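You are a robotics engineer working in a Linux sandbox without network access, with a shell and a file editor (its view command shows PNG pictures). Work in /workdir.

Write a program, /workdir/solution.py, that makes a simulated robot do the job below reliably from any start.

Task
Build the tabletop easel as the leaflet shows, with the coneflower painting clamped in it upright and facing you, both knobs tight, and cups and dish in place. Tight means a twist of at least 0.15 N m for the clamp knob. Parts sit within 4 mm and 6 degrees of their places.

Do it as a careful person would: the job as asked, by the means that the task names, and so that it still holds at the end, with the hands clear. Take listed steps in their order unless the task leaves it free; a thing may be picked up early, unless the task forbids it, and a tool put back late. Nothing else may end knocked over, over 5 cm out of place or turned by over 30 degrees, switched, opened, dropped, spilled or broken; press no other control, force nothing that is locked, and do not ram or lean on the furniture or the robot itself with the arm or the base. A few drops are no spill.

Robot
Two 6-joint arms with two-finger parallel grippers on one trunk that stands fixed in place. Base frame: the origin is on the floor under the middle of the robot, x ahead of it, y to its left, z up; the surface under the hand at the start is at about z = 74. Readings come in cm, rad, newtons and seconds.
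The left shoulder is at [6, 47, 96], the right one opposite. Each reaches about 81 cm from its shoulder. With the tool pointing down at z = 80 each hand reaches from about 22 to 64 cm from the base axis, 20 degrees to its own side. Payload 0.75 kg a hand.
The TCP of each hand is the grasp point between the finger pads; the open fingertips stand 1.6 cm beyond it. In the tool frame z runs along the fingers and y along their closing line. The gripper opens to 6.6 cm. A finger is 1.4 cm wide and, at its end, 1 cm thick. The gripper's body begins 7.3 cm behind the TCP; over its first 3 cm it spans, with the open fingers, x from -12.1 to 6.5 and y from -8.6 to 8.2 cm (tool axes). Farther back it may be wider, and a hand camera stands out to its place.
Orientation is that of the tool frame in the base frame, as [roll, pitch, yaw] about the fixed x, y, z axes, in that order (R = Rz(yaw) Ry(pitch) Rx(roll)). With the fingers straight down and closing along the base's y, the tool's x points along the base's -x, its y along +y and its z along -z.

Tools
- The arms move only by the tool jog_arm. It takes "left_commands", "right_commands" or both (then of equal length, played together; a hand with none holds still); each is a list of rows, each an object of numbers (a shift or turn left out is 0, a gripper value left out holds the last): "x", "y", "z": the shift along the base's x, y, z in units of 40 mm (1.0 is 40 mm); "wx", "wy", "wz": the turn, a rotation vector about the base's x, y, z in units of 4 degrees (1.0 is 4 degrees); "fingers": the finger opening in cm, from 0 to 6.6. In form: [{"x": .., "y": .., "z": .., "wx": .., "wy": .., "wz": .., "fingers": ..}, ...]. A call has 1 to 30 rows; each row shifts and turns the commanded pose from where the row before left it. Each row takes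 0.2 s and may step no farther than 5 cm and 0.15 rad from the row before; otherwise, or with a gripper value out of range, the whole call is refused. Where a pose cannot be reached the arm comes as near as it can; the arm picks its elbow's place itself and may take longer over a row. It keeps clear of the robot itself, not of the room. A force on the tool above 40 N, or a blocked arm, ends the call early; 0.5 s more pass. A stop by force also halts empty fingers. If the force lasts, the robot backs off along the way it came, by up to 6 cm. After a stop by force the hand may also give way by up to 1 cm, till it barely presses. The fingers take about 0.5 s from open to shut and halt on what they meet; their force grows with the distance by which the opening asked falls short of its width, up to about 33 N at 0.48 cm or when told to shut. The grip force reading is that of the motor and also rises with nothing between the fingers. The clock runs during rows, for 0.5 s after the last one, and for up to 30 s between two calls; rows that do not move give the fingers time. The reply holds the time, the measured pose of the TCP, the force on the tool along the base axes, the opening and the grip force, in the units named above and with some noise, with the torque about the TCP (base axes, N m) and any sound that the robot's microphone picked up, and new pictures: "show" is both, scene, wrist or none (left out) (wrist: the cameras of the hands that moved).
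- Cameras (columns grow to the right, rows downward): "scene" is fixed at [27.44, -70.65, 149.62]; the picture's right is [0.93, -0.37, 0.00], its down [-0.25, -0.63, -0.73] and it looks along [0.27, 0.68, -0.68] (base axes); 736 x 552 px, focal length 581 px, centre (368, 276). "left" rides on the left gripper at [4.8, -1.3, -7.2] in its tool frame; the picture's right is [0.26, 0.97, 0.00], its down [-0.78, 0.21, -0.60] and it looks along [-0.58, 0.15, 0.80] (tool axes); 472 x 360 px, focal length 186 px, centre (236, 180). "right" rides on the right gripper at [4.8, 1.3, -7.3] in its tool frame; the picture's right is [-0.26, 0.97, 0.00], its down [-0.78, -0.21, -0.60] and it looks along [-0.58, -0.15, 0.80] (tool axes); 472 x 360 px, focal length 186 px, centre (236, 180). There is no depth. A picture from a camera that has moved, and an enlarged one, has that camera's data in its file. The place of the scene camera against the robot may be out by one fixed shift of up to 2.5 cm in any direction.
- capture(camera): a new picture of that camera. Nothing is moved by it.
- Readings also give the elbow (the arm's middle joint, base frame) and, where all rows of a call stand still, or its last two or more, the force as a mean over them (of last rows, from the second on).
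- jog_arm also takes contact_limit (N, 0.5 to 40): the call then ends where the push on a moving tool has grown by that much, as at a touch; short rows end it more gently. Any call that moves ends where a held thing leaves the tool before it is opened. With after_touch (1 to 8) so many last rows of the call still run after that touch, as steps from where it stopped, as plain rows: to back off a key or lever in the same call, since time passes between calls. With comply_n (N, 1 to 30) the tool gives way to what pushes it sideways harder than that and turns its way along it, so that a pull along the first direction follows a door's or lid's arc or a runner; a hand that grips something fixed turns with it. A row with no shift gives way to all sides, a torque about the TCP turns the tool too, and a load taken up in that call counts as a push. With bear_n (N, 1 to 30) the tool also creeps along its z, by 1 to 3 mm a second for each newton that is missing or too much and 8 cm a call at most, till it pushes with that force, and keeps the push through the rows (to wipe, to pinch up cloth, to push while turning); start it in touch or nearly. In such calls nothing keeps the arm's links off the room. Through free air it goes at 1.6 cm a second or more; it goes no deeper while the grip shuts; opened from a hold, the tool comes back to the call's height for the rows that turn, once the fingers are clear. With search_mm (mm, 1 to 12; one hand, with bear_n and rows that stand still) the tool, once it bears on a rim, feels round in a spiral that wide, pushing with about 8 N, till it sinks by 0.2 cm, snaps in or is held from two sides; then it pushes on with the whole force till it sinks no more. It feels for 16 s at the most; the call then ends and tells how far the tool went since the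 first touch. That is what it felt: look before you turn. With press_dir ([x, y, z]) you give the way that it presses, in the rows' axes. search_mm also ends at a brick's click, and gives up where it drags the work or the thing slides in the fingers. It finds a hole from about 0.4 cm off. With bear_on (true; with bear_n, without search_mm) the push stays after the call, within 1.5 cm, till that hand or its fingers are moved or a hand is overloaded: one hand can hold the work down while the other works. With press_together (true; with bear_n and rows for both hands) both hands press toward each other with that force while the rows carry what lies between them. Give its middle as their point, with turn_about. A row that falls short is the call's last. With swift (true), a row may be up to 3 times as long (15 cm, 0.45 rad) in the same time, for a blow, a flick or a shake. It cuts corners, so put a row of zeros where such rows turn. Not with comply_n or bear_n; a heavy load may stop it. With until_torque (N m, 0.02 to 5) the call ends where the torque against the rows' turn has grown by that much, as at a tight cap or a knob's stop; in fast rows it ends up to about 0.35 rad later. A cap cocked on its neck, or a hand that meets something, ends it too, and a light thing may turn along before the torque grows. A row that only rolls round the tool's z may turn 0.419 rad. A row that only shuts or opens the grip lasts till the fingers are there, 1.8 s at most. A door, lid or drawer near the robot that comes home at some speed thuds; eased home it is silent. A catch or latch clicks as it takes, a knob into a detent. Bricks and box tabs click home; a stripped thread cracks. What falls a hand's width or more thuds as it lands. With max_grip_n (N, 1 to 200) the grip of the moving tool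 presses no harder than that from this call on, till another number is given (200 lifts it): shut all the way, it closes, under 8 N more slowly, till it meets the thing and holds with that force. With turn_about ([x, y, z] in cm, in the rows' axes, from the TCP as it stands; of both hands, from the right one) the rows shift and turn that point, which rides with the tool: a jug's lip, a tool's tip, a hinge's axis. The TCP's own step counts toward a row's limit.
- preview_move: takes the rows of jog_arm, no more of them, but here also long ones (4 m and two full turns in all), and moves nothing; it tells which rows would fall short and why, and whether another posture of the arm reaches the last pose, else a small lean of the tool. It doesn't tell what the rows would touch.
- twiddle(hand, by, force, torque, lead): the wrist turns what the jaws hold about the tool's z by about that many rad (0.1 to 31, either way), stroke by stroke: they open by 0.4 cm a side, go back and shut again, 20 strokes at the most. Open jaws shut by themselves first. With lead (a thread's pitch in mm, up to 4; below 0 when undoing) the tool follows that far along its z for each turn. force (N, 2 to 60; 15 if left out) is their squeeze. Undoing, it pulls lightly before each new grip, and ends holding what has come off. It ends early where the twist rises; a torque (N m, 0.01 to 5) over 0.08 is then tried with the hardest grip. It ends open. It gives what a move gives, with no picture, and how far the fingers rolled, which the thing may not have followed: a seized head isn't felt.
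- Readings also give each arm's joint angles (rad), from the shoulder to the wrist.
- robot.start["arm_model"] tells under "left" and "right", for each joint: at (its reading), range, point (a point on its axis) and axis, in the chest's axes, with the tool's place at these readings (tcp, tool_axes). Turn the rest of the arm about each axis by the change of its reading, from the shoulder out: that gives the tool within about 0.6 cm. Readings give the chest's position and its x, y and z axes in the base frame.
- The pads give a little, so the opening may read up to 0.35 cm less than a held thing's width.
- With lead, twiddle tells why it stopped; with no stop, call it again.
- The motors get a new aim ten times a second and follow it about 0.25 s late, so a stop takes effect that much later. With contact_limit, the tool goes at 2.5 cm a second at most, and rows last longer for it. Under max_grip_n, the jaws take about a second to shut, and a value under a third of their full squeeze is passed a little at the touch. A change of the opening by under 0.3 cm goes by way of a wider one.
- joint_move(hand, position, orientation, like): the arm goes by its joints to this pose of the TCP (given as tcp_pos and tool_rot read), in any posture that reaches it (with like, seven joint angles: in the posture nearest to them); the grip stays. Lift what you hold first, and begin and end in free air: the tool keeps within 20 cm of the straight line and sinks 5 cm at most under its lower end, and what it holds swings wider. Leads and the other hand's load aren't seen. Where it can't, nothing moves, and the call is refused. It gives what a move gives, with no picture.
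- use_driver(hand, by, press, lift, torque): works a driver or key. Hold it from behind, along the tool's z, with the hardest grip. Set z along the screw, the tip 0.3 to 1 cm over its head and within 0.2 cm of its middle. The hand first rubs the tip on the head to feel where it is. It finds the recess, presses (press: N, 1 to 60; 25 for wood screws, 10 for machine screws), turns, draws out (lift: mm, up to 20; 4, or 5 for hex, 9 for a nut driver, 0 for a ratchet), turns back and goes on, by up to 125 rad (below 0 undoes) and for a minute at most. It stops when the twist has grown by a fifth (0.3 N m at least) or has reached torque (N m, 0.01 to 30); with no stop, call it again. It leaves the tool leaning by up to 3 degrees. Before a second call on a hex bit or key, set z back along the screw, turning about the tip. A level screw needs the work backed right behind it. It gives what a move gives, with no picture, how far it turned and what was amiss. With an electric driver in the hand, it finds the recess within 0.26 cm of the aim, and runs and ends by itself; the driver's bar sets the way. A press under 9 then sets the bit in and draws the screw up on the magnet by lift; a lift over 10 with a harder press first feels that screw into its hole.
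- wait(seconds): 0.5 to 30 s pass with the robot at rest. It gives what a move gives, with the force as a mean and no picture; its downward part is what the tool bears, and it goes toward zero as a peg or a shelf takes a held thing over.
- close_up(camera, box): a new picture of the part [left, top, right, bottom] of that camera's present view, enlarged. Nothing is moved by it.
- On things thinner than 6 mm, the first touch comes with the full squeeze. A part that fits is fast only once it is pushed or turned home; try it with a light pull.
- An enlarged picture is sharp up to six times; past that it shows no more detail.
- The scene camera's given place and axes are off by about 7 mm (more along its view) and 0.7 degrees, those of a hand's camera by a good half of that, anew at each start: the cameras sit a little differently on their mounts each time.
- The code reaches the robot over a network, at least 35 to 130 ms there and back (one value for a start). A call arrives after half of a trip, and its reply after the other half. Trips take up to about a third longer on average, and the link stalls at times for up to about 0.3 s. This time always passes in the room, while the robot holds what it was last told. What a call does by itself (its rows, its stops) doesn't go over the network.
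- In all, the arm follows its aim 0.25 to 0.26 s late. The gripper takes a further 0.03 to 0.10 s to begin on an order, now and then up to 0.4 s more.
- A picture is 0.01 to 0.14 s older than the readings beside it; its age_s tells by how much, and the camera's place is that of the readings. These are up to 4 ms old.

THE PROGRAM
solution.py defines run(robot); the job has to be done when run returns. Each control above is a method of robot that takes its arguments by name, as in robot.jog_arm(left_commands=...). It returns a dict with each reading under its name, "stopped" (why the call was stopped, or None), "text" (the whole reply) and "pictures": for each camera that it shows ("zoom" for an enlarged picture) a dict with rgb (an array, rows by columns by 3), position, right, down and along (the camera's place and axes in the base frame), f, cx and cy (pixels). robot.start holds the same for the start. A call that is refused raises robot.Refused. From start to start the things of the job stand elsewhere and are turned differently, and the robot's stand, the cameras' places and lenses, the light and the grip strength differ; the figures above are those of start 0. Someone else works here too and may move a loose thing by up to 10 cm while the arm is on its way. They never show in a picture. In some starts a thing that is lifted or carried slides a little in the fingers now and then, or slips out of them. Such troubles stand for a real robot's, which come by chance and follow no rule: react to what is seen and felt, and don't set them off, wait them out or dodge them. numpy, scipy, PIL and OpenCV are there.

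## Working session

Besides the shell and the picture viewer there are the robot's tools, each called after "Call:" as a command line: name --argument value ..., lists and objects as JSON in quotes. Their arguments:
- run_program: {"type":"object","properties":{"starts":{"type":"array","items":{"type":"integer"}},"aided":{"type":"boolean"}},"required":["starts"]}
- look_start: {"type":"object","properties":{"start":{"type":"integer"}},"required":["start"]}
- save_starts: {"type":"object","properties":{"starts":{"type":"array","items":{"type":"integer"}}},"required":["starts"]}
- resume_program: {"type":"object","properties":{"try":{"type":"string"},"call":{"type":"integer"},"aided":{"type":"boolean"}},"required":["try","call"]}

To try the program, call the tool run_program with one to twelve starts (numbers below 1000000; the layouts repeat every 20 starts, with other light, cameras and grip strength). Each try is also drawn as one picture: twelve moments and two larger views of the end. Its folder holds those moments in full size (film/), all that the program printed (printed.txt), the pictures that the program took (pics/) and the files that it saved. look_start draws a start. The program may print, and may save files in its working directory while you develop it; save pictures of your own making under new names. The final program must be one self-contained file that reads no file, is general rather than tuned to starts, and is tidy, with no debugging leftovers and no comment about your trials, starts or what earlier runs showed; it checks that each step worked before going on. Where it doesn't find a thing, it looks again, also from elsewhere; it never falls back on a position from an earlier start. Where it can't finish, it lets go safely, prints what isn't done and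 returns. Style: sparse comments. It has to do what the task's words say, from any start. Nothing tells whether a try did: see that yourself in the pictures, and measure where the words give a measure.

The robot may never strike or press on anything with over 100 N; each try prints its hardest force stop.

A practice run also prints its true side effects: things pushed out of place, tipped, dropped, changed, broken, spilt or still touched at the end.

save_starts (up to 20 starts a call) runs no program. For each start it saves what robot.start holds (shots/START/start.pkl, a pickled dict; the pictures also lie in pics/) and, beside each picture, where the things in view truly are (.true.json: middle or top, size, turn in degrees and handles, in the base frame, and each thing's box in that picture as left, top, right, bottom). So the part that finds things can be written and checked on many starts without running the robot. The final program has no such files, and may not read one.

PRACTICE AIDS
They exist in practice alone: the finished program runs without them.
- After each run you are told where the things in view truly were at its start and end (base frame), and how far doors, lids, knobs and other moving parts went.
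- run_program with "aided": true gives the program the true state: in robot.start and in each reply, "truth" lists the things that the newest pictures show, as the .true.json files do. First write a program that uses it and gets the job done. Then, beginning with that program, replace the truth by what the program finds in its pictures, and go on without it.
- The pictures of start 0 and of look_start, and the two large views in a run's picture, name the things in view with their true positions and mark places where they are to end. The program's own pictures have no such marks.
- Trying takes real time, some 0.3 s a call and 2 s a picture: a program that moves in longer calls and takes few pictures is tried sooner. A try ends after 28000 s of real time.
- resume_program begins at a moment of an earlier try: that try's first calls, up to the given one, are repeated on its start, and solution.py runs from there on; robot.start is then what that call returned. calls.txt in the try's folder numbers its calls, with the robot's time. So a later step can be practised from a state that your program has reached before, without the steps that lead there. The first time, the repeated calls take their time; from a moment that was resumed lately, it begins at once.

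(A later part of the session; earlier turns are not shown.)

```bash
cd /workdir && sed -n 1,420p src/g_handling.py
```

```text
# ---------------------------------------------------------------- ways to hold the parts

STEPS = (-6.5, -4, -2, 0, 2, 4, 6.5)
SPINS = turn(Z, np.arange(0, 360, 15))
# For each grip: the point between the pads, the line that they close along, and the width.
GRIPS = {
    'base': [(apply(FRAME, (0, s * SPAN, SOCKET - 2.4)), Y, 3.57) for s in SIDES],
    'upright': [((0, 0, z), axis, width) for z in range(6, 23, 3) for axis, width in ((Y, 1.98), (X, 1.38))],
    'peg': [((0, 0, 0.85), Y, 1.4), ((0, 0, -1.2), Y, 0.57), ((0, 0, -0.25), Z, 3.5)],
    'ledge': [((-1.05, y, 0.9), X, 5.1) for y in STEPS] + [((-1.75, y, 1.14), Z, 2.28) for y in STEPS],
    'painting': [((0, s * 7.2, z), X, 0.4) for s in SIDES for z in (1.5, 3.5, 5.5, 7.5, 9.5)]
    + [((0, y, z), X, 0.4) for y in np.arange(-6, 7, 1.5) for z in (0.8, 10.2)],
    'clamp': [((-0.2, y, 0.85), X, 3.4) for y in STEPS] + [((0.3, y, 0.8), Z, 1.6) for y in STEPS],
    'rail': [((0, y, 0.72), X, 2.4) for y in STEPS] + [((0, y, 0.6), Z, 1.2) for y in STEPS[1:-1]],
    'knob': [((0, 0, 1.05), Y, 2.68), ((0.3, 0, 0.8), Z, 1.6)],
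    'cup': [((0, 0, 2.5), Y, 4.2), ((0, 2.02, 2.9), Y, 0.15)],
    'dish': [((0, y, 1.3), X, 4.4) for y in (-2, 0, 2)] + [((0, 3.15, 1.5), Y, 0.3), ((2.05, 0, 1.5), X, 0.3)],
}
OFF_CENTRE = {'upright': 0.14, 'ledge': 0.3, 'painting': 0.12, 'clamp': 0.3, 'rail': 0.35}
WIDER, LOOSE, SHALLOW = 1.6, 0.8, 0.3
# Stages of tilting the painting up with the lower finger: its tilt, the fingers' slant, and how far the fingertip
# is led past the edge, along the painting and level. The finger gets under an edge that juts out, or else pries
# up an edge that lies flat by pressing the painting against a stop, and slips under it once it stands steeply.
JUTTING = np.array([(0, 32, -0.6, 0), (0, 32, 0.5, 0.9), (4, 29, 0.5, 1.1), (12, 25, 0.5, 1.3), (25, 28, 0.6, 1.5),
                    (38, 40, 0.6, 1.6), (48, 52, 0.9, 1.6), (54, 60, 1.5, 1.6), (56, 66, 2, 1.6)])
PRYING = np.array([(0, 78, -0.5, 0), (0, 78, 1, 0), (16, 76, 0.8, 0), (33, 68, 0.8, 0), (50, 56, 0.8, 0),
                   (66, 41, 0.8, 0), (78, 24, 1, 0), (72, 45, 2, 0), (62, 66, 2, 0)])
SCOOP_GAP, TILT_GAP, NUDGE = 6.2, 3.6, 1.3


class Holds:
    """Poses G of the tool in a part's frame, by kind of hold and by the part's symmetries."""

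    def __init__(self, name, G, width, cost, spun=True):
        self.name, self.width, self.cost = name, np.asarray(width, float), np.asarray(cost, float)
        self.G = SPINS[::24 if not spun else 1 if name in ROUND else 12 if name in TWOFOLD else 24] @ G[:, None]

    def only(self, some):
        return Holds(self.name, self.G[some, 0], self.width[some], self.cost[some])

    def askew(self, T, shoulders):
        """Some holds from above on a part that lies at T, turned off square about the vertical and raised a little."""
        poses = (T @ self.G).reshape(-1, 4, 4)
        some = np.flatnonzero((poses[:, 2, 2] < -0.3) & (np.abs(poses[:, 2, 1]) < 0.3))
        stretch = np.min([norm(apply(poses[some], -20 * Z) - shoulder, axis=1) for shoulder in shoulders], 0)
        some = np.union1d(some[np.argsort(stretch)[:200]], RANDOM.permutation(some)[:400])
        degrees, lifts = box((-32, -16, 0, 16, 32), (0, 0.25), (0,)).T[:2, :, None]
        pads, kinds = apply(poses[some], PAD), some // self.G.shape[1]
        G = inv(T) @ shift(z=lifts) @ pose(pads) @ turn(Z, degrees) @ pose(-pads) @ poses[some]
        width, cost = self.width[kinds] + 2 * np.tan(np.abs(degrees) * DEG), self.cost[kinds] + np.abs(degrees) / 8 + 3 * lifts
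        return Holds(self.name, G.reshape(-1, 4, 4), width.ravel(), cost.ravel(), False)

    def rate(self, arm, tracks, extra, bodies):
        """Arm.reach for a track from each pose, by hold and symmetry."""
        cost, q = arm.reach(tracks, np.repeat(np.minimum(self.width + extra, OPEN), self.G.shape[1]), bodies, 0.05)
        return cost.reshape(self.G.shape[:2]), q[:, 0].reshape(*self.G.shape[:2], 6)


@functools.cache
def all_holds(name, degrees=15):
    shape, rows = SHAPES[name], []
    points = shape.P[np.unique(shape.P // min(0.7, shape.radius / 6), axis=0, return_index=True)[1]]
    for point, axis, width in GRIPS[name]:
        turns = (turn(Y, np.arange(0, 360, degrees))[:, None] @ SPINS[::12]).reshape(-1, 4, 4)
        poses = pose(point, facing(np.roll(axis, 1), axis)) @ turns @ pose(-PAD)
        local = apply(inv(poses), points)
        room = [solid.depth(local) - 0.7 for solid in gripper_shape(1).solids + gripper_shape(-1).solids]
        room += [solid.depth(local - (0, s * (width / 2 + 0.15), 0)) for s in SIDES for solid in FINGERS[s].solids]
        cost = OFF_CENTRE.get(name, 0.06) * norm(point - shape.centre) + (name == 'cup' and width < 1)
        rows += [(G @ shift(z=-back), width, cost + 3 * back) for G in poses[np.min(room, (0, 2)) > 0] for back in (0, SHALLOW)]
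    return Holds(name, *map(np.array, zip(*rows)))


def cheapest(cost, most):
    return np.argsort(cost)[:min(np.isfinite(cost).sum(), most)]


def leaning(way, degrees):
    """Downward directions that lean along a level way by these angles."""
    return np.outer(np.sin(degrees * DEG), way) - np.outer(np.cos(degrees * DEG), Z)


def lies_flat(part, T):
    return part.name == 'painting' and abs(T[2, 0]) > 0.8 and not part.held


def scoop(T, G, ground):
    """For holds G on a painting that lies at T: the tracks of the slanted tool that bring its lower finger under the
    edge, the fingers' opening, and how far they then reach under; 0 where there is no way."""
    pad, way = apply(G, PAD), G[:, :3, 2]
    inset = np.min(((8, 5.5) + np.sign(way[:, 1:]) * (pad[:, 1:] - (0, 5.5))) / (np.abs(way[:, 1:]) + 1e-9), 1)
    edge, ahead, across = apply(T, pad - way * inset[:, None]), unit(way @ T[:3, :3].T * (1, 1, 0)), (T @ G)[:, :3, 0]
    floor = np.max([ground.height(edge + a * ahead + b * across) for a in (-1.5, 0, 1, 1.7) for b in (-1.1, 1.1)], 0)
    room = np.minimum(edge[:, 2] - 0.2 - 0.7 * np.abs(across[:, 2]) - floor, 1.5)
    length, slacks = np.abs(way[:, 1:]) @ (16, 11), np.arange(0.1, 0.9, 0.1)
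    beyond = [edge + (length + slacks[:, None])[..., None] * ahead + b * across for b in (-2.5, 2.5)]
    stopped = np.min([ground.height(points) for points in beyond], 0) > edge[:, 2] + 0.5
    square = (np.abs(way).max(1) > 0.99) & (abs(T[2, 0]) > 0.998) & (norm(np.cross(pad - (0, 0, 5.5), way), axis=1) < 2.1)
    high, flat = room > 1.3, room < 0.5
    under = np.where(high, (room - 0.89) / 0.45, 1.7 * square * ((room > 0.95) | flat & stopped.any(0))) * (inset < 1)
    stages = np.where(flat[:, None, None], PRYING, JUTTING)
    stages[flat, 1:, 3] = slacks[stopped.argmax(0)][flat, None]
    stages[high] = (0, 27, -0.7, 0)
    stages[high, 1:, 2] = 0.89 * under[high, None] + 0.6
    tilt, slant, past, surplus = (stages * (DEG, DEG, 1, 1)).transpose(2, 0, 1)[..., None]
    ahead, radius, gap = ahead[:, None], length[:, None, None] - past, np.where(high, SCOOP_GAP, TILT_GAP)
    tips = edge[:, None] + (radius + past + surplus - radius * np.cos(tilt)) * ahead
    tips += Z * (radius * np.sin(tilt) - 0.2 + (tilt == 0) * (np.cos(slant) - room[:, None, None]))
    R = facing(np.cos(slant) * ahead - np.sin(slant) * Z, (T @ G)[:, None, :3, 1])
    return pose(tips, R) @ shift(y=np.sign(R[..., 2, 1]) * gap[:, None] / 2, z=-1.6), gap, under


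def overlap(part):
    """How far the fingertips reach onto the painting that they hold."""
    return np.min((8, 5.5) - np.abs(apply(inv(part.local), 1.6 * Z)[1:] - (0, 5.5)))


class Place:
    """Where a part goes. It goes down its own z for depth once its mouths meet the bodies in sight, entering
    by one of the entries: tracks of poses against that of the first touch."""

    last = 0.0

    def __init__(self, where, depth, sight, mouths=((0, 0, 0),), entries=shift(z=np.array([(0.25, -0.7)])), above=2.0):
        self.where, self.depth, self.sight, self.entries = where, depth, sight, entries
        self.mouths, self.above = np.array(mouths, float), above

    def pose(self, out=0.0):
        return self.where() @ shift(z=out)

    def track(self):
        return self.pose(np.r_[self.depth + self.above, np.linspace(self.depth, self.last, 2 + int(self.depth / 3))])


class Recess(Place):
    """A place into which a part sinks the last bit by its own weight."""

    last = 0.25


class Thread(Place):
    """A place that a part is screwed down into."""

    def track(self):
        return self.pose(self.depth + np.array((self.above, 0, 0, 0))) @ turn(Z, np.array((0, 0, -15, -30)))


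class Spot:
    """A pose in which a part can be set down."""

    def __init__(self, T):
        self.T, self.mouths = T, np.zeros((0, 3))

    def track(self):
        return shift(z=np.array((3, 0))) @ self.T


# ---------------------------------------------------------------- planning a part's way

class Planner(Bench):
    def holder(self, part):
        return next((arm for arm in self.arms if arm.held is part), None)

    def scenery(self, part):
        return self.fixed + [p for p in self.parts if p is not part and not p.held]

    def approaches(self, arm, part, holds, T=None, more=()):
        """Costs and joint angles, by hold and symmetry, of picking the part up."""
        T, G = part.T if T is None else T, holds.G.reshape(-1, 4, 4)
        poses, extra, toil, start = (T @ G)[:, None], WIDER, 0, (T @ G)[:, None] @ shift(z=-7)
        if lies_flat(part, T):
            poses, gap, under = scoop(T, G, self.ground())
            poses[under == 0] = np.nan
            toil = np.where(gap == TILT_GAP, 2 + 20 * (poses[:, 0, 2, 2] < -0.9), 2.5 * (1.3 - under))[:, None]
            poses, extra, start = shift(z=0.1) @ poses, gap - 0.4, shift(z=3.5) @ poses[:, :1] @ shift(z=-3)
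        tracks = np.concatenate([start, poses[:, :1] @ shift(z=-2.8), poses, shift(z=3) @ poses[:, -1:]], 1)
        cost, q = holds.rate(arm, tracks, extra, self.scenery(part) + list(more))
        return cost + 0.08 * np.nan_to_num(norm((q - arm.q) * PACE, axis=-1)) + toil, q

    def ease(self, part, T=None, more=()):
        """The least cost of picking the part up."""
        holds, picks = self.beginnings(part, T, more)
        return min(np.min(cost + holds.cost[:, None]) for cost, _ in picks.values())

    def steering(self, part, poses, holds):
        """The cost, arm, hold, width and joint angles with which the part is best gripped and led through the poses."""
        T, options = poses @ holds.G.reshape(-1, 1, 4, 4), []
        tracks = np.concatenate([T[:, :1] @ shift(z=np.array((-6, -3))), T, T[:, -1:] @ shift(z=-5)], 1)
        for arm in self.arms:
            cost, q = holds.rate(arm, tracks, WIDER, self.scenery(part))
            cost += holds.cost[:, None]
            k = np.unravel_index(cost.argmin(), cost.shape)
            options.append((cost[k], arm, holds.G[k], holds.width[k[0]], q[k]))
        return min(options, key=first)

    def deliveries(self, arm, part, holds, place):
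        """Costs and joint angles, by hold and symmetry, of putting the part in its place and drawing back."""
        T = place.track() @ holds.G.reshape(-1, 1, 4, 4)
        cost, q = holds.rate(arm, np.concatenate([T, T[:, -1:] @ shift(z=np.array((-2, -5)))], 1), LOOSE, self.scenery(part))
        seen = apply(inv(holds.G @ arm.camera.local), place.mouths)
        unseen = np.any(np.abs(seen[..., :2] + (0, 0.35) * seen[..., 2:]) > (1.1, 0.45) * seen[..., 2:], -1)
        return cost + 1.5 * unseen.sum(-1) / max(len(place.mouths), 1) + holds.cost[:, None], q

    def crowding(self, arm, G, width, holds):
        """The cost of each hold for the other hand while this one has the hold G."""
        bodies = [Body('hand', body.shape, G @ shift(y=s * (width + LOOSE) / 2))
                  for body, s in zip([arm.hand] + arm.fingers, (0, 1, -1))]
        balls = arm.other.hand_balls(np.minimum(holds.width + WIDER, OPEN))[:, None]
        room = clearance(apply(holds.G, balls[..., :3]), balls[..., 3], bodies)
        return np.where(room > 0.5, 1 / np.maximum(room, 0.5), np.inf)

    def meeting(self, part, giver, given, taken, width):
        """The cost and both arms' joint angles for a handover from the hold given to the hold taken."""
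        R = Rotation.random(1500, RANDOM).as_matrix()
        T = pose(RANDOM.uniform((24, -16, 82), (46, 16, 104), (1500, 3)), R) @ pose(-part.shape.centre)
        bodies = self.scenery(part)
        T = T[self.room_of(part, T, bodies) > 2.5]
        backs = shift(z=np.array((0, -3, -6)))
        mine, q = giver.reach((T @ given)[:, None] @ backs, width[0] + LOOSE, bodies, 1.5)
        T, mine, q = T[mine < np.inf], mine[mine < np.inf], q[mine < np.inf]
        theirs, r = giver.other.reach((T @ taken)[:, None] @ backs, width[1] + WIDER, bodies, 1.5)
        cost = mine + theirs + 0.08 * (apply(T, part.shape.centre)[:, 2] - 82)
        for i in cheapest(cost, 8):
            if min(giver.other.room(r[i], width[1] + WIDER, giver.bodies_at(q[i, 0], width[0])).min(),
                   giver.room(q[i], width[0] + LOOSE, giver.other.bodies_at(r[i, 0], width[1])).min()) > 0.3:
                return cost[i], q[i, 0], r[i, 2]
        return np.inf, None, None

    def handovers(self, part, firsts, starts, ends, twice):
        """Options that go on with a handover: their cost, the first arm, its hold, and what it does next."""
        holds, pairs, options = all_holds(part.name), [], []
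        for arm, start in starts.items():
            onward = ends[arm.other]
            for k in cheapest(ends[arm], 6 * twice):
                back = self.crowding(arm, holds.G[k, 0], holds.width[k], holds).min(1)
                onward = np.minimum(onward, ends[arm][k] + back + holds.cost + 8)
            some = cheapest(onward, 120)
            seconds = holds.only(some)
            for k in cheapest(start + firsts.cost, 24 * (len(some) > 0)):
                cost = (start[k] + firsts.cost[k] + onward[some, None]
                        + self.crowding(arm, firsts.G[k, 0], firsts.width[k], seconds))
                pairs += [(cost[i].min(), arm, k, seconds.G[i, cost[i].argmin()], seconds.width[i])
                          for i in cheapest(cost.min(1), 12 if part.held else 2)]
        for cost, arm, k, G, width in sorted(pairs, key=first)[:24]:
            if cost + (5 if part.name in OFF_CENTRE else 15) < min(options, key=first, default=[np.inf])[0]:
                extra, *angles = self.meeting(part, arm, firsts.G[k, 0], G, (firsts.width[k], width))
                options.append((cost + extra + (2 if part.name in OFF_CENTRE else 12), arm, k, (G, width, *angles)))
        return options

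    def spots(self, part, aside):
        """Poses in which the part could lie free of all else: on either side of the easel, and where both hands reach."""
        grid, radius = box(np.arange(-18, 14, 1.5), np.arange(-54, 54.1, 1.5), (0,)), part.shape.radius
        inside = np.min((16.5, 42) - np.abs(grid[:, :2]), 1)
        grid[:, 2] = (TABLE_Z - BOARD_Z) * (inside < 0)
        grid = apply(self.board.T, grid[(np.abs(inside) > min(radius + 0.5, 5)) & (grid[:, 0] - radius > -19)])
        others = [b for b in self.scenery(part) + [self.outline] if b not in (self.board, self.table)]
        room = clearance(grid[:, None] + Z, radius, others, 5)
        cramped = np.where(room > 0.5, 6 / (np.abs(room) + 0.1), np.inf)
        costs = [norm(grid[:, :2] - (40, 22 * side), axis=1) / 8 + np.where(grid[:, 1] * side > 0, cramped, np.inf) for side in SIDES]
        if part.name not in OFF_CENTRE:
            costs += [norm(grid[:, :2] - (30, 6 * side), axis=1) + cramped for side in SIDES]
        points = [grid[i] for cost in costs for i in cheapest(cost, 1)]
        points += [apply(self.base.T, (-1.8, 0, PLATE))] * (part.name in ('knob', 'peg') and not aside)
        ups = np.unique(UPS[part.name], axis=0)
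        if not part.held:
            ups = ups[[np.argmax(ups @ part.T[2, :3])]]
        for point, up in itertools.product(points, ups):
            for R in (SPINS[::24 if part.name in ROUND and up[2] else 3] @ pose(R=swing(up, Z)))[:, :3, :3]:
                lowest = (part.shape.corners @ R.T)[:, 2].min()
                yield Spot(pose(point - (R @ part.shape.centre) * (1, 1, 0) - lowest * Z, R))

    def stagings(self, part, firsts, starts, ends, aside):
        """Options that go on by setting the part down where it can be taken better."""
        holds, options = all_holds(part.name), []
        for spot in self.spots(part, aside):
            puts = []
            for arm, start in starts.items():
                some = cheapest(start + firsts.cost, 40)
                cost = start[some] + self.deliveries(arm, part, firsts.only(some), spot)[0].min(1)
                puts += [(cost[i], arm, some[i]) for i in cheapest(cost, 1)]
            if puts:
                onward = 30 - 5 * (spot.T[2, :3] @ UPS[part.name][0])
                for arm, end in ends.items():
                    some = cheapest(end, 30)
                    again = self.approaches(arm, part, holds.only(some), spot.T, [self.outline] * aside)[0].min(1)
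                    onward = np.min(np.r_[onward, again + end[some]])
                cost, arm, k = min(puts, key=first)
                options.append((cost + onward + 4, arm, k, spot))
        return options

    def beginnings(self, part, T=None, more=()):
        """The holds that there are to begin with, and for each arm their costs and joint angles."""
        arm, holds = self.holder(part), all_holds(part.name)
        if arm:
            return Holds(part.name, inv(part.local)[None], [arm.width], [0]), {arm: (np.zeros((1, 1)), arm.q[None, None])}
        picks = {arm: self.approaches(arm, part, holds, T, more) for arm in self.arms}
        if min(cost.min() for cost, _ in picks.values()) == np.inf and part.name != 'painting':
            holds = all_holds(part.name, 5).askew(part.T if T is None else T, [arm.shoulder.T[:3, 3] for arm in self.arms])
            picks = {arm: self.approaches(arm, part, holds, T, more) for arm in self.arms}
        return holds, picks

    def push_tracks(self, part, T, way, length, ground):
        """Kinds of track on which the fingertips push a part from T that far along the ground, with their opening.
        The painting is so thin that they stand on the ground behind it and push by opening."""
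        across, corners, centre = np.cross(Z, way), apply(T, part.shape.corners), apply(T, part.shape.centre)
        along = (corners - centre) @ way
        rear, top = centre + along.min() * way, corners[along < along.min() + 0.5, 2].max()

        outs = [unit((centre - arm.shoulder.T[:3, 3]) * (1, 1, 0)) for arm in self.arms]
        far = np.concatenate([facing(leaning(out, np.arange(30, 56, 5)), np.cross(Z, out)) for out in outs])

        def tracks(R, ends, height, half):
            tips = box((-0.7, 0.7), (-half, half), (1.6,)) @ R.swapaxes(1, 2)
            toes = np.outer((tips @ way).max(1) * (half > 0), way) + np.outer(tips[..., 2].min(1), Z)
            toes += R[:, :, 2] * (1.6, 1.6, 0) - np.outer(1.6 * (R[:, :, 2] @ way) * (half > 0), way)
            T = pose(ends * (1, 1, 0) + height * Z - toes[:, None], R[:, None])
            return np.concatenate([T[:, :1] @ shift(z=-6), T, T[:, -1:] @ shift(z=-5)], 1)

        if part.name == 'painting':
            strip = rear + np.outer(np.linspace(-3.2 - length, 0.3 + length, 20), way)[:, None] + np.outer((-1, 0, 1), across)
            height, span = ground.height(strip).max(), np.ptp(corners[along < along.min() + 0.5, 2])
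            if height + 0.3 < top - (span - 0.4) / 2 < height + 1.9:
                R = np.concatenate([facing(leaning(across, np.arange(-30, 31, 10)), s * way) for s in SIDES])
                yield tracks(R, rear[None] - 1.5 * way, height + 0.1, 0), 2 * length + 1
            return
        gap, ends = np.clip(np.ptp(corners @ across) / 2 - 2, 0, 3), rear + np.outer((-1, length), way)
        R = np.concatenate([facing(leaning(way, np.arange(-45, 46, 15)), s * across) for s in SIDES])
        heights = np.linspace(corners[:, 2].min() + 0.35, min(top, corners[:, 2].min() + 1.8) - 0.3, 3)
        yield np.concatenate([tracks(R, ends, height, gap / 2 + 1) for height in heights]), gap
        yield np.concatenate([tracks(far, ends, height, 1) for height in heights]), 0
        if part.name == 'dish' and T[2, 2] > 0.8:
            yield tracks(far, centre + np.outer((0, length + 1), way), centre[2] + 0.15, 0), 0

    def push_options(self, part, T, way, length, ground):
        """The cost, arm, track, opening and joint angles of each way to push a part from T."""
        for tracks, gap in self.push_tracks(part, T, way, length, ground):
            for arm in self.arms:
                cost, q = arm.reach(tracks, gap, self.scenery(part), 0.05)
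                cost += 2 * (1 + tracks[:, 0, 2, 2]) + tracks[:, 1, 2, 3] - tracks[:, 1, 2, 3].min()
                if cost.min() < np.inf:
                    yield cost.min(), arm, tracks[cost.argmin()], gap, q[cost.argmin(), 0]

    def room_of(self, part, T, bodies):
        balls = part.shape.balls()
        return clearance(apply(T, balls[:, :3]), balls[:, 3], bodies)

    def pushed(self, part, T, way, ground):
        """The length of a short push that way from T and the part's pose after it; None if something stops it.
        A painting that meets the board's side turns square to it."""
        moved = pose(NUDGE * way) @ T
        both = np.array([T, moved])
        (here, rested), _ = ground.rest(PATTERNS[part.name], apply(both, part.shape.centre), both[:, :3, :3])
        if any(self.room_of(part, moved, [body]) < min(0.3, self.room_of(part, T, [body]) - 0.1) for body in (self.rests, self.base)):
            return None
        if (rested - here)[2, 3] < 0.45:
            level = ground.level(part.name, rested, drop=1.3)
            return NUDGE, rested if level is None else level
        corners, out = apply(T, part.shape.corners), -np.sign(way[1]) * self.board.T[:3, 1]
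        if part.name == 'painting' and way @ out < -0.7:
            lead = corners[np.argmin(corners @ out)]
            squared = pose(lead - out * ((lead - self.board.T[:3, 3]) @ out - 42.25), swing(way, -out)) @ pose(-lead) @ T
            return max(apply(squared - T, part.shape.centre) @ way, 0) + 0.55, squared

    def bumps(self, part, T):
        return self.room_of(part, T, [p for p in self.parts if p not in (part, self.base) and not p.placed]) < 0.2

    def pushes(self, part):
        """Options for pushing a part towards where it can be picked up: cost, arm, track, opening, angles, pose after it."""
        ground, havens = self.ground(), apply(self.board.T, box((0,), (-24, 24), (0,)))
        axes = [unit(a * (1, 1, 0)) for a in part.T[:3, :3].T if abs(a[2]) < 0.5]

        def away(T):
            return norm((apply(T, part.shape.centre) - havens)[:, :2], axis=1).min()

        for way in [s * axis for axis in ((self.board.T @ SPINS[:12:3])[:, :3, 0] if part.name in ROUND + ('dish',) else axes)
                    for s in SIDES]:
            T, toil = part.T, 0
            for length in np.arange(1, 7) * NUDGE:
                step = self.pushed(part, T, way, ground)
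                if step is None:
                    break
                T, toil = step[1], toil + 0.13 + self.bumps(part, step[1])
                options = list(self.push_options(part, part.T, way, length, ground))
                worth = min(30 + away(T) if away(T) < away(part.T) - 0.5 else np.inf, self.ease(part, T)) if options else 0
                for cost, *option in options:
                    yield cost + worth + toil, *option, T

    def nudges(self, part):
        """The like for the painting: the first push on the cheapest way to where a finger gets under it."""
        ground, G, count = self.ground(), all_holds(part.name).G[:, 0], itertools.count(1)
        ways = [s * unit(axis * (1, 1, 0)) for axis in part.T[:3, 1:3].T for s in SIDES]
        queue, seen = [(0, 0, False, [(None, 0, part.T)])], set()
        while queue and len(seen) < 400:
            cost, _, arrived, path = heapq.heappop(queue)
            way, length, T = path[-1]
            if arrived:
                leg = [step for step in path[1:3] if step[0] is path[1][0]]
                options = list(self.push_options(part, part.T, leg[0][0], sum(step[1] for step in leg), ground))
                if not options:
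                    leg, options = leg[:1], list(self.push_options(part, part.T, *leg[0][:2], ground))
                return [(cost + option[0], *option[1:], leg[-1][2]) for option in options]
            key = (*np.rint(apply(T - part.T, part.shape.centre) @ np.transpose(ways[::2]) / NUDGE), length < NUDGE)
            if key in seen or way is not None and not any(self.push_options(part, path[-2][2], way, length, ground)):
                continue
            seen.add(key)
            if way is not None and ground.level(part.name, T, 1.2) is not None and scoop(T, G, ground)[2].any():
                ease = self.ease(part, T)
                if ease < np.inf:
                    heapq.heappush(queue, (cost + ease, next(count), True, path))
            for onward in ways:
                step = self.pushed(part, T, onward, ground)
                if step:
                    on_board = np.max(42 - np.abs(apply(inv(self.board.T) @ step[1], part.shape.corners)[:, 1]))
                    toil = 0.6 + (onward is not way) + 1.5 * self.bumps(part, step[1]) + 2 * (on_board < 2)
                    heapq.heappush(queue, (cost + toil, next(count), False, path + [(onward, *step)]))
        return []

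    def plan(self, part, place, aside=False, staged=0):
```

```bash
cd /workdir && sed -n 421,810p src/g_handling.py
```

```text
        """The cheapest way to go on: the first arm, its hold and joint angles, and a handover, a spot or None."""
        holds, (firsts, picks) = all_holds(part.name), self.beginnings(part)
        starts = {arm: cost.min(1) for arm, (cost, _) in picks.items()}
        ends = {arm: self.deliveries(arm, part, firsts, place)[0].min(1) for arm in starts}
        options = [(np.inf if aside else np.min(starts[arm] + ends[arm]), arm, np.argmin(starts[arm] + ends[arm]), None)
                   for arm in starts]
        if min(options, key=first)[0] > 9:
            if firsts is not holds:
                ends = {arm: self.deliveries(arm, part, holds, place)[0].min(1) for arm in self.arms}
            if part.name in OFF_CENTRE and not aside:
                options += self.handovers(part, firsts, starts, ends, False)
            if min(options, key=first)[0] > 16 and part.name != 'painting':
                options += [(cost + 12 * staged, *rest) for cost, *rest in self.stagings(part, firsts, starts, ends, aside)]
            if min(options, key=first)[0] > 25 and not aside:
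                options += self.handovers(part, firsts, starts, ends, True)
        log('PLAN',part.name,[('%.1f'%o[0],o[1].name[0],type(o[3]).__name__) for o in sorted(options,key=first)[:3]]) #DEV
        cost, arm, k, then = min(options, key=first)
        if cost == np.inf:
            raise Mishap('no way was found to bring the %s to its place' % part.name)
        j = picks[arm][0][k].argmin()
        return arm, firsts.G[k, j], firsts.width[k], picks[arm][1][k, j], then


# ---------------------------------------------------------------- picking, handing over and putting in

class Hands(Planner):
    def fetch(self, part, place, aside=False):
        """Gets the part into a hand that can put it in its place and returns that arm; or just sets it aside."""
        staged = 0
        for _ in range(10):
            if part.held and part.name == 'painting' and overlap(part) < 0.6:
                self.deepen(self.holder(part), part)
            arm, G, width, q, then = self.plan(part, place, aside, staged)
            log('   hold',arm.name,apply(G,PAD),'z',G[:3,2],'y',G[:3,1],'q',q) #DEV
            if not part.held:
                self.pick(arm, part, G, width, q)
            elif then is None:
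                return arm
            elif isinstance(then, Spot):
                self.set_down(arm, part, then)
                staged += 1
                if aside:
                    return None
            else:
                self.hand_over(arm, part, *then)
        raise Mishap('the %s could not be taken hold of' % part.name)

    def views(self, arms, points):
        """Enlarged views of the points from the scene's camera and these arms', if they show any of them."""
        return [self.snap(arm, points) for arm in arms + [None] if self.shows(arm, points, self.parts) > 0.1]

    def look_at(self, arms, part):
        """Sharpens the pose of a part that a hand is near."""
        views = self.views(arms, part.corners)
        self.unsettle(part, 0.1)
        if not self.fit(views, [part], 0.55):
            raise Mishap('the %s is not where it was' % part.name)

    def square(self, part, T):
        """Of the part's poses that look alike, takes the one that is turned like T."""
        degrees = heading(inv(T) @ part.T)
        if part.name in ROUND + TWOFOLD + ('upright',):
            self.belief.reframe(part, turn(Z, -degrees if part.name in ROUND else 180 * round(degrees / 180)))

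    def identify(self, arm, part):
        """Makes sure from close by how the part lies, or finds where it has gone. True if it is as was thought."""
        wide, T = self.snap(arm), part.T
        self.orient(wide, [part])
        views = self.views([arm], part.corners + RANDOM.normal(size=part.corners.shape) * 0.4)
        part.found = False
        if not (self.adopt(part, [(T, 1)], views) and self.borne_out(views, part) > 0.7):
            part.found = False
            self.seek([part], views + [wide], T)
        if not part.found:
            raise Mishap('the %s has gone' % part.name)
        self.square(part, T)
        return norm(part.centre - apply(T, part.shape.centre)) < 0.6 and apart(T, part.T)[1] < 10

    def inspect(self, part):
        """Has the nearer hand's camera look at a part."""
        arm = min(self.arms, key=lambda arm: (arm.held is not None, -arm.side * part.centre[1]))
        self.park(arm.other)
        way = unit(part.centre - arm.shoulder.T[:3, 3]) - 0.6 * Z
        self.travel(arm, self.vantage(arm, part.corners, 17 + part.shape.radius, way, 45), OPEN)
        self.identify(arm, part)

    def take_stock(self, lost=()):
        """Surveys the table, and looks from close by for parts that are no longer found."""
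        known = self.parts + list(lost)
        self.survey()
        for part in known:
            if not part.found:
                with contextlib.suppress(Mishap):
                    self.inspect(part)

    def gauge_easel(self):
        """Measures anew where the easel stands, for it slides easily; False if it can't be made out."""
        standing = [p for p in self.parts if p.placed]
        points = np.vstack([p.corners for p in standing])
        views = [self.snap(None, points)] + [self.snap(arm) for arm in self.arms if self.shows(arm, points, standing) > 0.3]
        before, results = self.belief.save(), []
        for cm in (0.15, 0.8, 3):
            self.unsettle(self.base, cm)
            share = fit(self.belief, views, [self.rests] + standing[::-1], self.blockers(), 0)[0]
            results.append((share - 0.02 * cm, self.belief.save()))
            self.belief.restore(before)
            if share > 0.72:
                break
        share, best = max(results, key=first)
        if share > 0.5:
            self.belief.restore(best)
        log('   EASEL',*['%.2f'%r[0] for r in results],(inv(self.board.T)@self.base.T)[:2,3],'%.1f'%heading(inv(self.board.T)@self.base.T)) #DEV
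        return share > 0.5

    def shove(self, part):
        options = (self.nudges if part.name == 'painting' else self.pushes)(part)
        cost, arm, track, gap, q, goal = min(options, key=first, default=[np.inf] * 6)
        if cost == np.inf:
            raise Mishap('the %s can be neither gripped nor pushed' % part.name)
        log('SHOVE',part.name,'%.1f'%cost,arm.name,'%.1f'%gap,apply(inv(self.board.T),[part.centre,apply(goal,part.shape.centre)]).ravel()) #DEV
        self.park(arm.other)
        self.travel(arm, q, gap)
        T = part.T
        if self.identify(arm, part):
            track = pose((part.centre - apply(T, part.shape.centre)) * (1, 1, 0)) @ track
            if part.name == 'painting':
                arm.slide(shift(z=1.5) @ track[1], fingers=0)
                arm.settle(shift(z=0.5) @ track[1], 0.15, PAD)
                arm.settle(shift(z=0.06) @ track[1], 0.07, PAD)
                log('   hover',(arm.T-track[1])[:3,3],arm.force) #DEV
                arm.send([{'fingers': float(opening)} for opening in np.r_[np.linspace(1, gap, int(2 * gap)), gap, gap - 1]])
                arm.draw_back(6)
            else:
                arm.slide(shift(z=1) @ track[1])
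                arm.settle(track[1], 0.15, PAD)
                arm.slide(track[2], 0.5)
                arm.draw_back(5, pose(0.4 * unit((track[1] - track[2])[:3, 3]) + 0.5 * Z))
            part.local = goal
            self.identify(arm, part)
            log('   shoved to',apply(inv(self.board.T),part.centre),part.T[2,:3]) #DEV

    def scoop_up(self, arm, part, G):
        """Brings the lower finger under the lying painting; returns how far."""
        arm.slide(scoop(part.T, G[None], self.ground())[0][0, 0] @ shift(z=-2.6), 2)
        self.look_at([arm], part)
        (track,), (gap,), (under,) = scoop(part.T, G[None], self.ground())
        if gap == TILT_GAP:
            arm.touch_down(track[0])
            arm.slide(shift(z=-0.1) @ track[1], 0.4, pressing=True)
            for k in range(2,len(track)): self.peep(arm,track[k-1]); arm.slide(track[k],0.8,pressing=True) #DEV
            self.peep(arm,track[-1]) #DEV
            arm.slide(track[-1:], 0.8)
        else:
            arm.settle(shift(z=0.3) @ track[0], 0.13, PAD)
            arm.slide(shift(z=-0.1) @ track[:2], 0.5)
        return under

    def peep(self,arm,T): #DEV
        tip=lambda T:apply(T,(0,-np.sign(T[2,1])*TILT_GAP/2,1.6)); self.snap(arm,tip(arm.T)+box(*[(-2,2)]*3)) #DEV
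        log('   peep slant %.0f'%(np.arcsin(-arm.T[2,2])/DEG),'off',tip(arm.T)-tip(T),arm.force) #DEV

    def close_on(self, arm, part, G, width):
        under = self.scoop_up(arm, part, G) if lies_flat(part, part.T) else None
        if under is None:
            arm.slide(part.T @ G @ shift(z=-2.6), 2)
            self.look_at([arm], part)
            arm.settle(part.T @ G @ shift(z=-2.2), 0.2, PAD, arm.T[:3, 2])
            arm.slide(part.T @ G, 1)
            arm.settle(part.T @ G, 0.13, PAD, tries=3)
            log('   closing, off by',apply(inv(part.T@G)@arm.T,PAD)-PAD,arm.force) #DEV
        arm.grip(0)
        log('   gap %.2f for %.2f'%(arm.gap,width)) #DEV
        if not 0.3 * width - 0.05 < arm.gap < width + (0.35 if under is None else 0.7):
            arm.grip(width + WIDER)
            arm.draw_back()
            raise Mishap('the %s was not gripped' % part.name)
        self.belief.attach(part, arm.hand)
        expected = part.local @ G
        centred = shift(y=-apply(expected, PAD)[1]) @ pose(PAD, swing(expected[:3, 1], Y)) @ pose(-PAD) @ part.local
        arm.held, arm.width, arm.other.held = part, arm.gap + 0.1, None
        part.local, part.level = centred if under is None else shift(z=1.5 - under) @ inv(G), False
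        self.unsettle(part, 0.15 if under is None else 0.5)

    def let_go(self, arm, parent=None, back=5):
        if arm.held:
            self.belief.attach(arm.held, parent)
        arm.held = None
        arm.grip(arm.width + LOOSE)
        arm.draw_back(back)

    def pick(self, arm, part, G, width, q):
        self.park(arm.other)
        self.travel(arm, q, scoop(part.T, G[None], self.ground())[1][0] if lies_flat(part, part.T) else width + WIDER)
        if self.identify(arm, part):
            self.close_on(arm, part, G, width)
            arm.slide(shift(z=max(3, BOARD_Z + 2 - part.corners[:, 2].min())) @ arm.T, 1)
            self.check_hold(arm)

    def deepen(self, arm, part):
        """Stands the painting on its far edge and slides the fingers farther onto it."""
        way = inv(part.local)[:3, 2]
        R = turn(Z, RANDOM.uniform(0, 360, 400))[:, :3, :3] @ swing(np.sign(way) * (np.abs(way) == np.abs(way).max()), -Z)
        places = apply(arm.T, PAD) + RANDOM.normal(size=(400, 3)) * (5, 5, 0)
        T, wobble = self.ground().rest(PATTERNS[part.name], places, R)
        room = self.room_of(part, T, [body for body in self.scenery(part) if body not in (self.board, self.table)])
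        cost, q = arm.reach(shift(z=np.array((3, 0, -1.2))) @ (T @ inv(part.local))[:, None], 1, self.obstacles(arm), 1)
        cost += np.where((wobble < 0.1) & (room > 1.5), 0.3 * np.nan_to_num(norm((q[:, 0] - arm.q) * PACE, axis=1)), np.inf)
        if cost.min() < np.inf:
            self.travel(arm, q[cost.argmin(), 0])
            self.orient(self.snap(arm))
            self.check_hold(arm)
            T, lacking = T[cost.argmin()], 1.3 - overlap(part)
            arm.settle(shift(z=0.5) @ T @ inv(part.local), 0.25)
            self.carry(arm, shift(z=-0.7) @ T)
            arm.grip(0.9)
            self.carry(arm, shift(z=-lacking) @ T)
            arm.target = None
            arm.grip(0)
            part.local = inv(arm.T) @ shift(z=(T - part.T)[2, 3]) @ part.T
            self.unsettle(part, 0.3)
            arm.slide(shift(z=3) @ arm.T, 1)
            self.check_hold(arm)
            log('   deepened to %.2f'%overlap(part),arm.gap) #DEV

    def seize(self, part, poses, holds):
        """Grips a part where it is, so that it can be led through the poses; returns the arm, or None if there is no way."""
        cost, arm, G, width, q = self.steering(part, poses, holds)
        if cost < np.inf:
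            self.park(arm.other)
            self.travel(arm, q, width + WIDER)
            self.close_on(arm, part, G, width)
            return arm

    def check_hold(self, arm):
        if not self.gauge_hold(arm):
            raise Mishap('the %s is not in the hand as it should be' % arm.held.name)

    def gauge_hold(self, arm):
        """Finds how the part sits in the fingers; False if it can't be made out."""
        part, views, local = arm.held, self.views([arm], arm.held.corners), arm.held.local
        self.unsettle(part, 0.1)
        if self.fit(views, [part], 0.62):
            return True
        views = self.views([arm], apply(arm.T, PAD + box(*[(-1, 1)] * 3) * (part.shape.radius + 1)))
        before, results = self.belief.save(), []
        for axis, degrees in [(Y, a) for a in (0, -20, 20, -45, 45, -75, 75)] + [(axis, a) for axis in (X, Z) for a in (-18, 18)]:
            part.local = turn(axis, degrees, PAD) @ local
            self.unsettle(part, 0.6)
            self.fit(views, [part], 0.3)
            results.append((self.borne_out(views, part), self.belief.save()))
            self.belief.restore(before)
        share, best = max(results, key=first)
        log('   rehold',*['%.2f'%r[0] for r in results]) #DEV
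        if share > 0.58:
            self.belief.restore(best)
        return share > 0.58

    def hand_over(self, giver, part, G, width, q, r):
        taker = giver.other
        log('   to',apply(G,PAD),'z',G[:3,2],'y',G[:3,1]) #DEV
        self.park(taker)
        self.travel(giver, q)
        self.check_hold(giver)
        self.travel(taker, r, width + WIDER)
        self.look_at([taker], part)
        self.close_on(taker, part, G, width)
        self.let_go(giver, back=6)
        self.park(giver)
        self.check_hold(taker)

    def carry(self, arm, poses, step=0.5, **limits):
        """Moves the held part through these poses, pressing on what is in its way."""
        arm.slide(poses @ inv(arm.held.local), step, pressing=True, **limits)

    def bring(self, arm, part, place):
        """Brings the part to the beginning of its way in."""
        holds = Holds(part.name, inv(part.local)[None], [arm.width], [0])
        cost, q = self.deliveries(arm, part, holds, place)
        self.belief.reframe(part, inv(holds.G[0, cost.argmin()] @ part.local))
        self.unsettle(part, 0.05)
        self.travel(arm, q[0, cost.argmin()])

    def set_down(self, arm, part, spot):
        self.bring(arm, part, spot)
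        self.gauge_hold(arm)
        arm.settle(shift(z=0.6) @ spot.T @ inv(part.local), 0.25)
        self.carry(arm, shift(z=-0.3) @ spot.T)
        self.let_go(arm)
        self.identify(arm, part)

    def sight(self, part, place):
        """Measures how the held part lies against its place."""
        views = []
        for mouth in place.mouths:
            ends = np.array([apply(part.T, mouth), apply(place.pose(place.depth), mouth)])
            views += self.views(self.arms, (ends[:, None] + box(*[(-1.4, 1.4)] * 3)).reshape(-1, 3))
        self.unsettle(part, 0.03)
        for body in place.sight:
            self.unsettle(body, 0.02)
        if not self.match_up(views, part, place):
            raise Mishap('the %s and its place do not look as they should' % part.name)
        log('   sight',len(views),'off',*[apply(inv(place.pose(place.depth))@part.T,m)-m for m in place.mouths],rotvec(inv(place.pose())@part.T)/DEG) #DEV

    def match_up(self, views, part, place):
        """Fits a part and its place to the views, if need be allowing for them having shifted."""
        before = self.belief.save()
        if self.fit(views, place.sight + [part], 0.55):
            match = np.concatenate([matches(views, body, self.blockers()) for body in place.sight])
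            if len(match) < 60 or match.mean() > 0.58:
                return True
            log('   place share %.2f'%match.mean(),len(match)) #DEV
        self.belief.restore(before)
        self.gauge_easel()
        if part.held:
            self.check_hold(self.holder(part))
        for body in {part, *place.sight}:
            self.unsettle(body, 0.25)
        return self.fit(views, place.sight + [part], 0.5)

    def short(self, part, place):
        """How far the part is from home."""
        return np.mean((apply(inv(place.pose()) @ part.T, place.mouths) - place.mouths)[:, 2])

    def engaged(self, part, place, within=0.45):
        """Whether the part is in its place or on the last of its way there."""
        local, middle = inv(place.pose()) @ part.T, place.mouths.mean(0)
        square = 1 if part.name in ROUND else abs(local[0, 0]) if part.name in TWOFOLD + ('upright',) else local[0, 0]
        return (norm((apply(local, middle) - middle)[:2]) < within and min(square, local[2, 2]) > np.cos(within / 2)
                and -0.6 < self.short(part, place) < place.depth + within - 0.4)

    def watch(self, arm, place):
        """Brings the arm's camera to where it sees a part meet its place."""
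        points = apply(place.pose(place.depth), (place.mouths[:, None] + box((-1.5, 1.5), (-1.5, 1.5), (0.3,))).reshape(-1, 3))
        way = unit(points.mean(0) - arm.shoulder.T[:3, 3] + (0, 0, -10))
        with contextlib.suppress(Mishap):
            self.travel(arm, self.vantage(arm, points, 19 + np.ptp(place.mouths[:, 1]) / 2, way, 50), OPEN)

    def line_up(self, arm, part, place, start):
        for lift, within in ((0.4, 0.15), (0.08, 0.07)):
            T = place.pose(place.depth + lift) @ start @ inv(part.local)
            arm.settle(T, within, apply(part.local, place.mouths.mean(0)), part.T[:3, 2] * (lift > 0.2))
            self.sight(part, place)

    def enter(self, arm, part, place):
        tracks = place.pose(place.depth) @ place.entries @ inv(part.local)
        cost = arm.reach(tracks, arm.width, self.obstacles(arm), -0.1)[0] * RANDOM.uniform(1, 1.3, len(tracks))
        entry = place.entries[cost.argmin()]
        self.line_up(arm, part, place, entry[0])
        self.carry(arm, place.pose(place.depth) @ entry[1:])
        if place.pose()[2, 2] < 0.5:
            self.unsettle(self.base, 0.2)
            self.sight(part, place)
        log('   entered to %.2f'%(place.depth-self.short(part,place)),(inv(place.pose())@part.T)[:2,3],arm.force) #DEV
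        return self.short(part, place) < place.depth + entry[-1, 2, 3] / 2

    def press_home(self, arm, part, place):
        """Slides the part home by stages, rocking it where it sticks."""
        for _ in range(8 + int(place.depth)):
            short = self.short(part, place)
            out = max(short - (1.3 if short > place.depth - 1.5 else 3), -0.5)
            self.carry(arm, place.pose(out), 0.5 if out < 1 else 1)
            left = self.short(part, place)
            log('   push to %.2f: %.2f'%(out,left),(inv(place.pose())@part.T)[:2,3],arm.force) #DEV
            if left < 0.15:
                return
            if left > max(out, 0) + 0.7 or short - left < 0.1:
                self.carry(arm, place.pose(left))
                self.check_hold(arm)
                self.sight(part, place)
                left = self.short(part, place)
                if left < 0.15:
                    return
                rocking = turn(np.array((X, Y, -X, -Y)), 2, place.mouths.mean(0))
                self.carry(arm, place.pose(left - 0.6) @ np.concatenate([rocking, [EYE]]))
        raise Mishap('the %s sticks' % part.name)

    def put_in(self, arm, part, place):
        for _ in range(8):
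            if self.enter(arm, part, place):
                return
            self.carry(arm, place.pose(place.depth + 0.7))
            arm.target = None
        raise Mishap('the %s does not go in' % part.name)

    def release(self, arm, part, place):
        self.let_go(arm, self.base)
        self.unsettle(part, 0.15)
        if not self.match_up(self.views(self.arms, part.corners), part, place):
            raise Mishap('the %s did not stay in its place' % part.name)
        log('   REST',part.name,offset(inv(place.pose())@part.T)*(1,1,1,57,57,57)) #DEV
```

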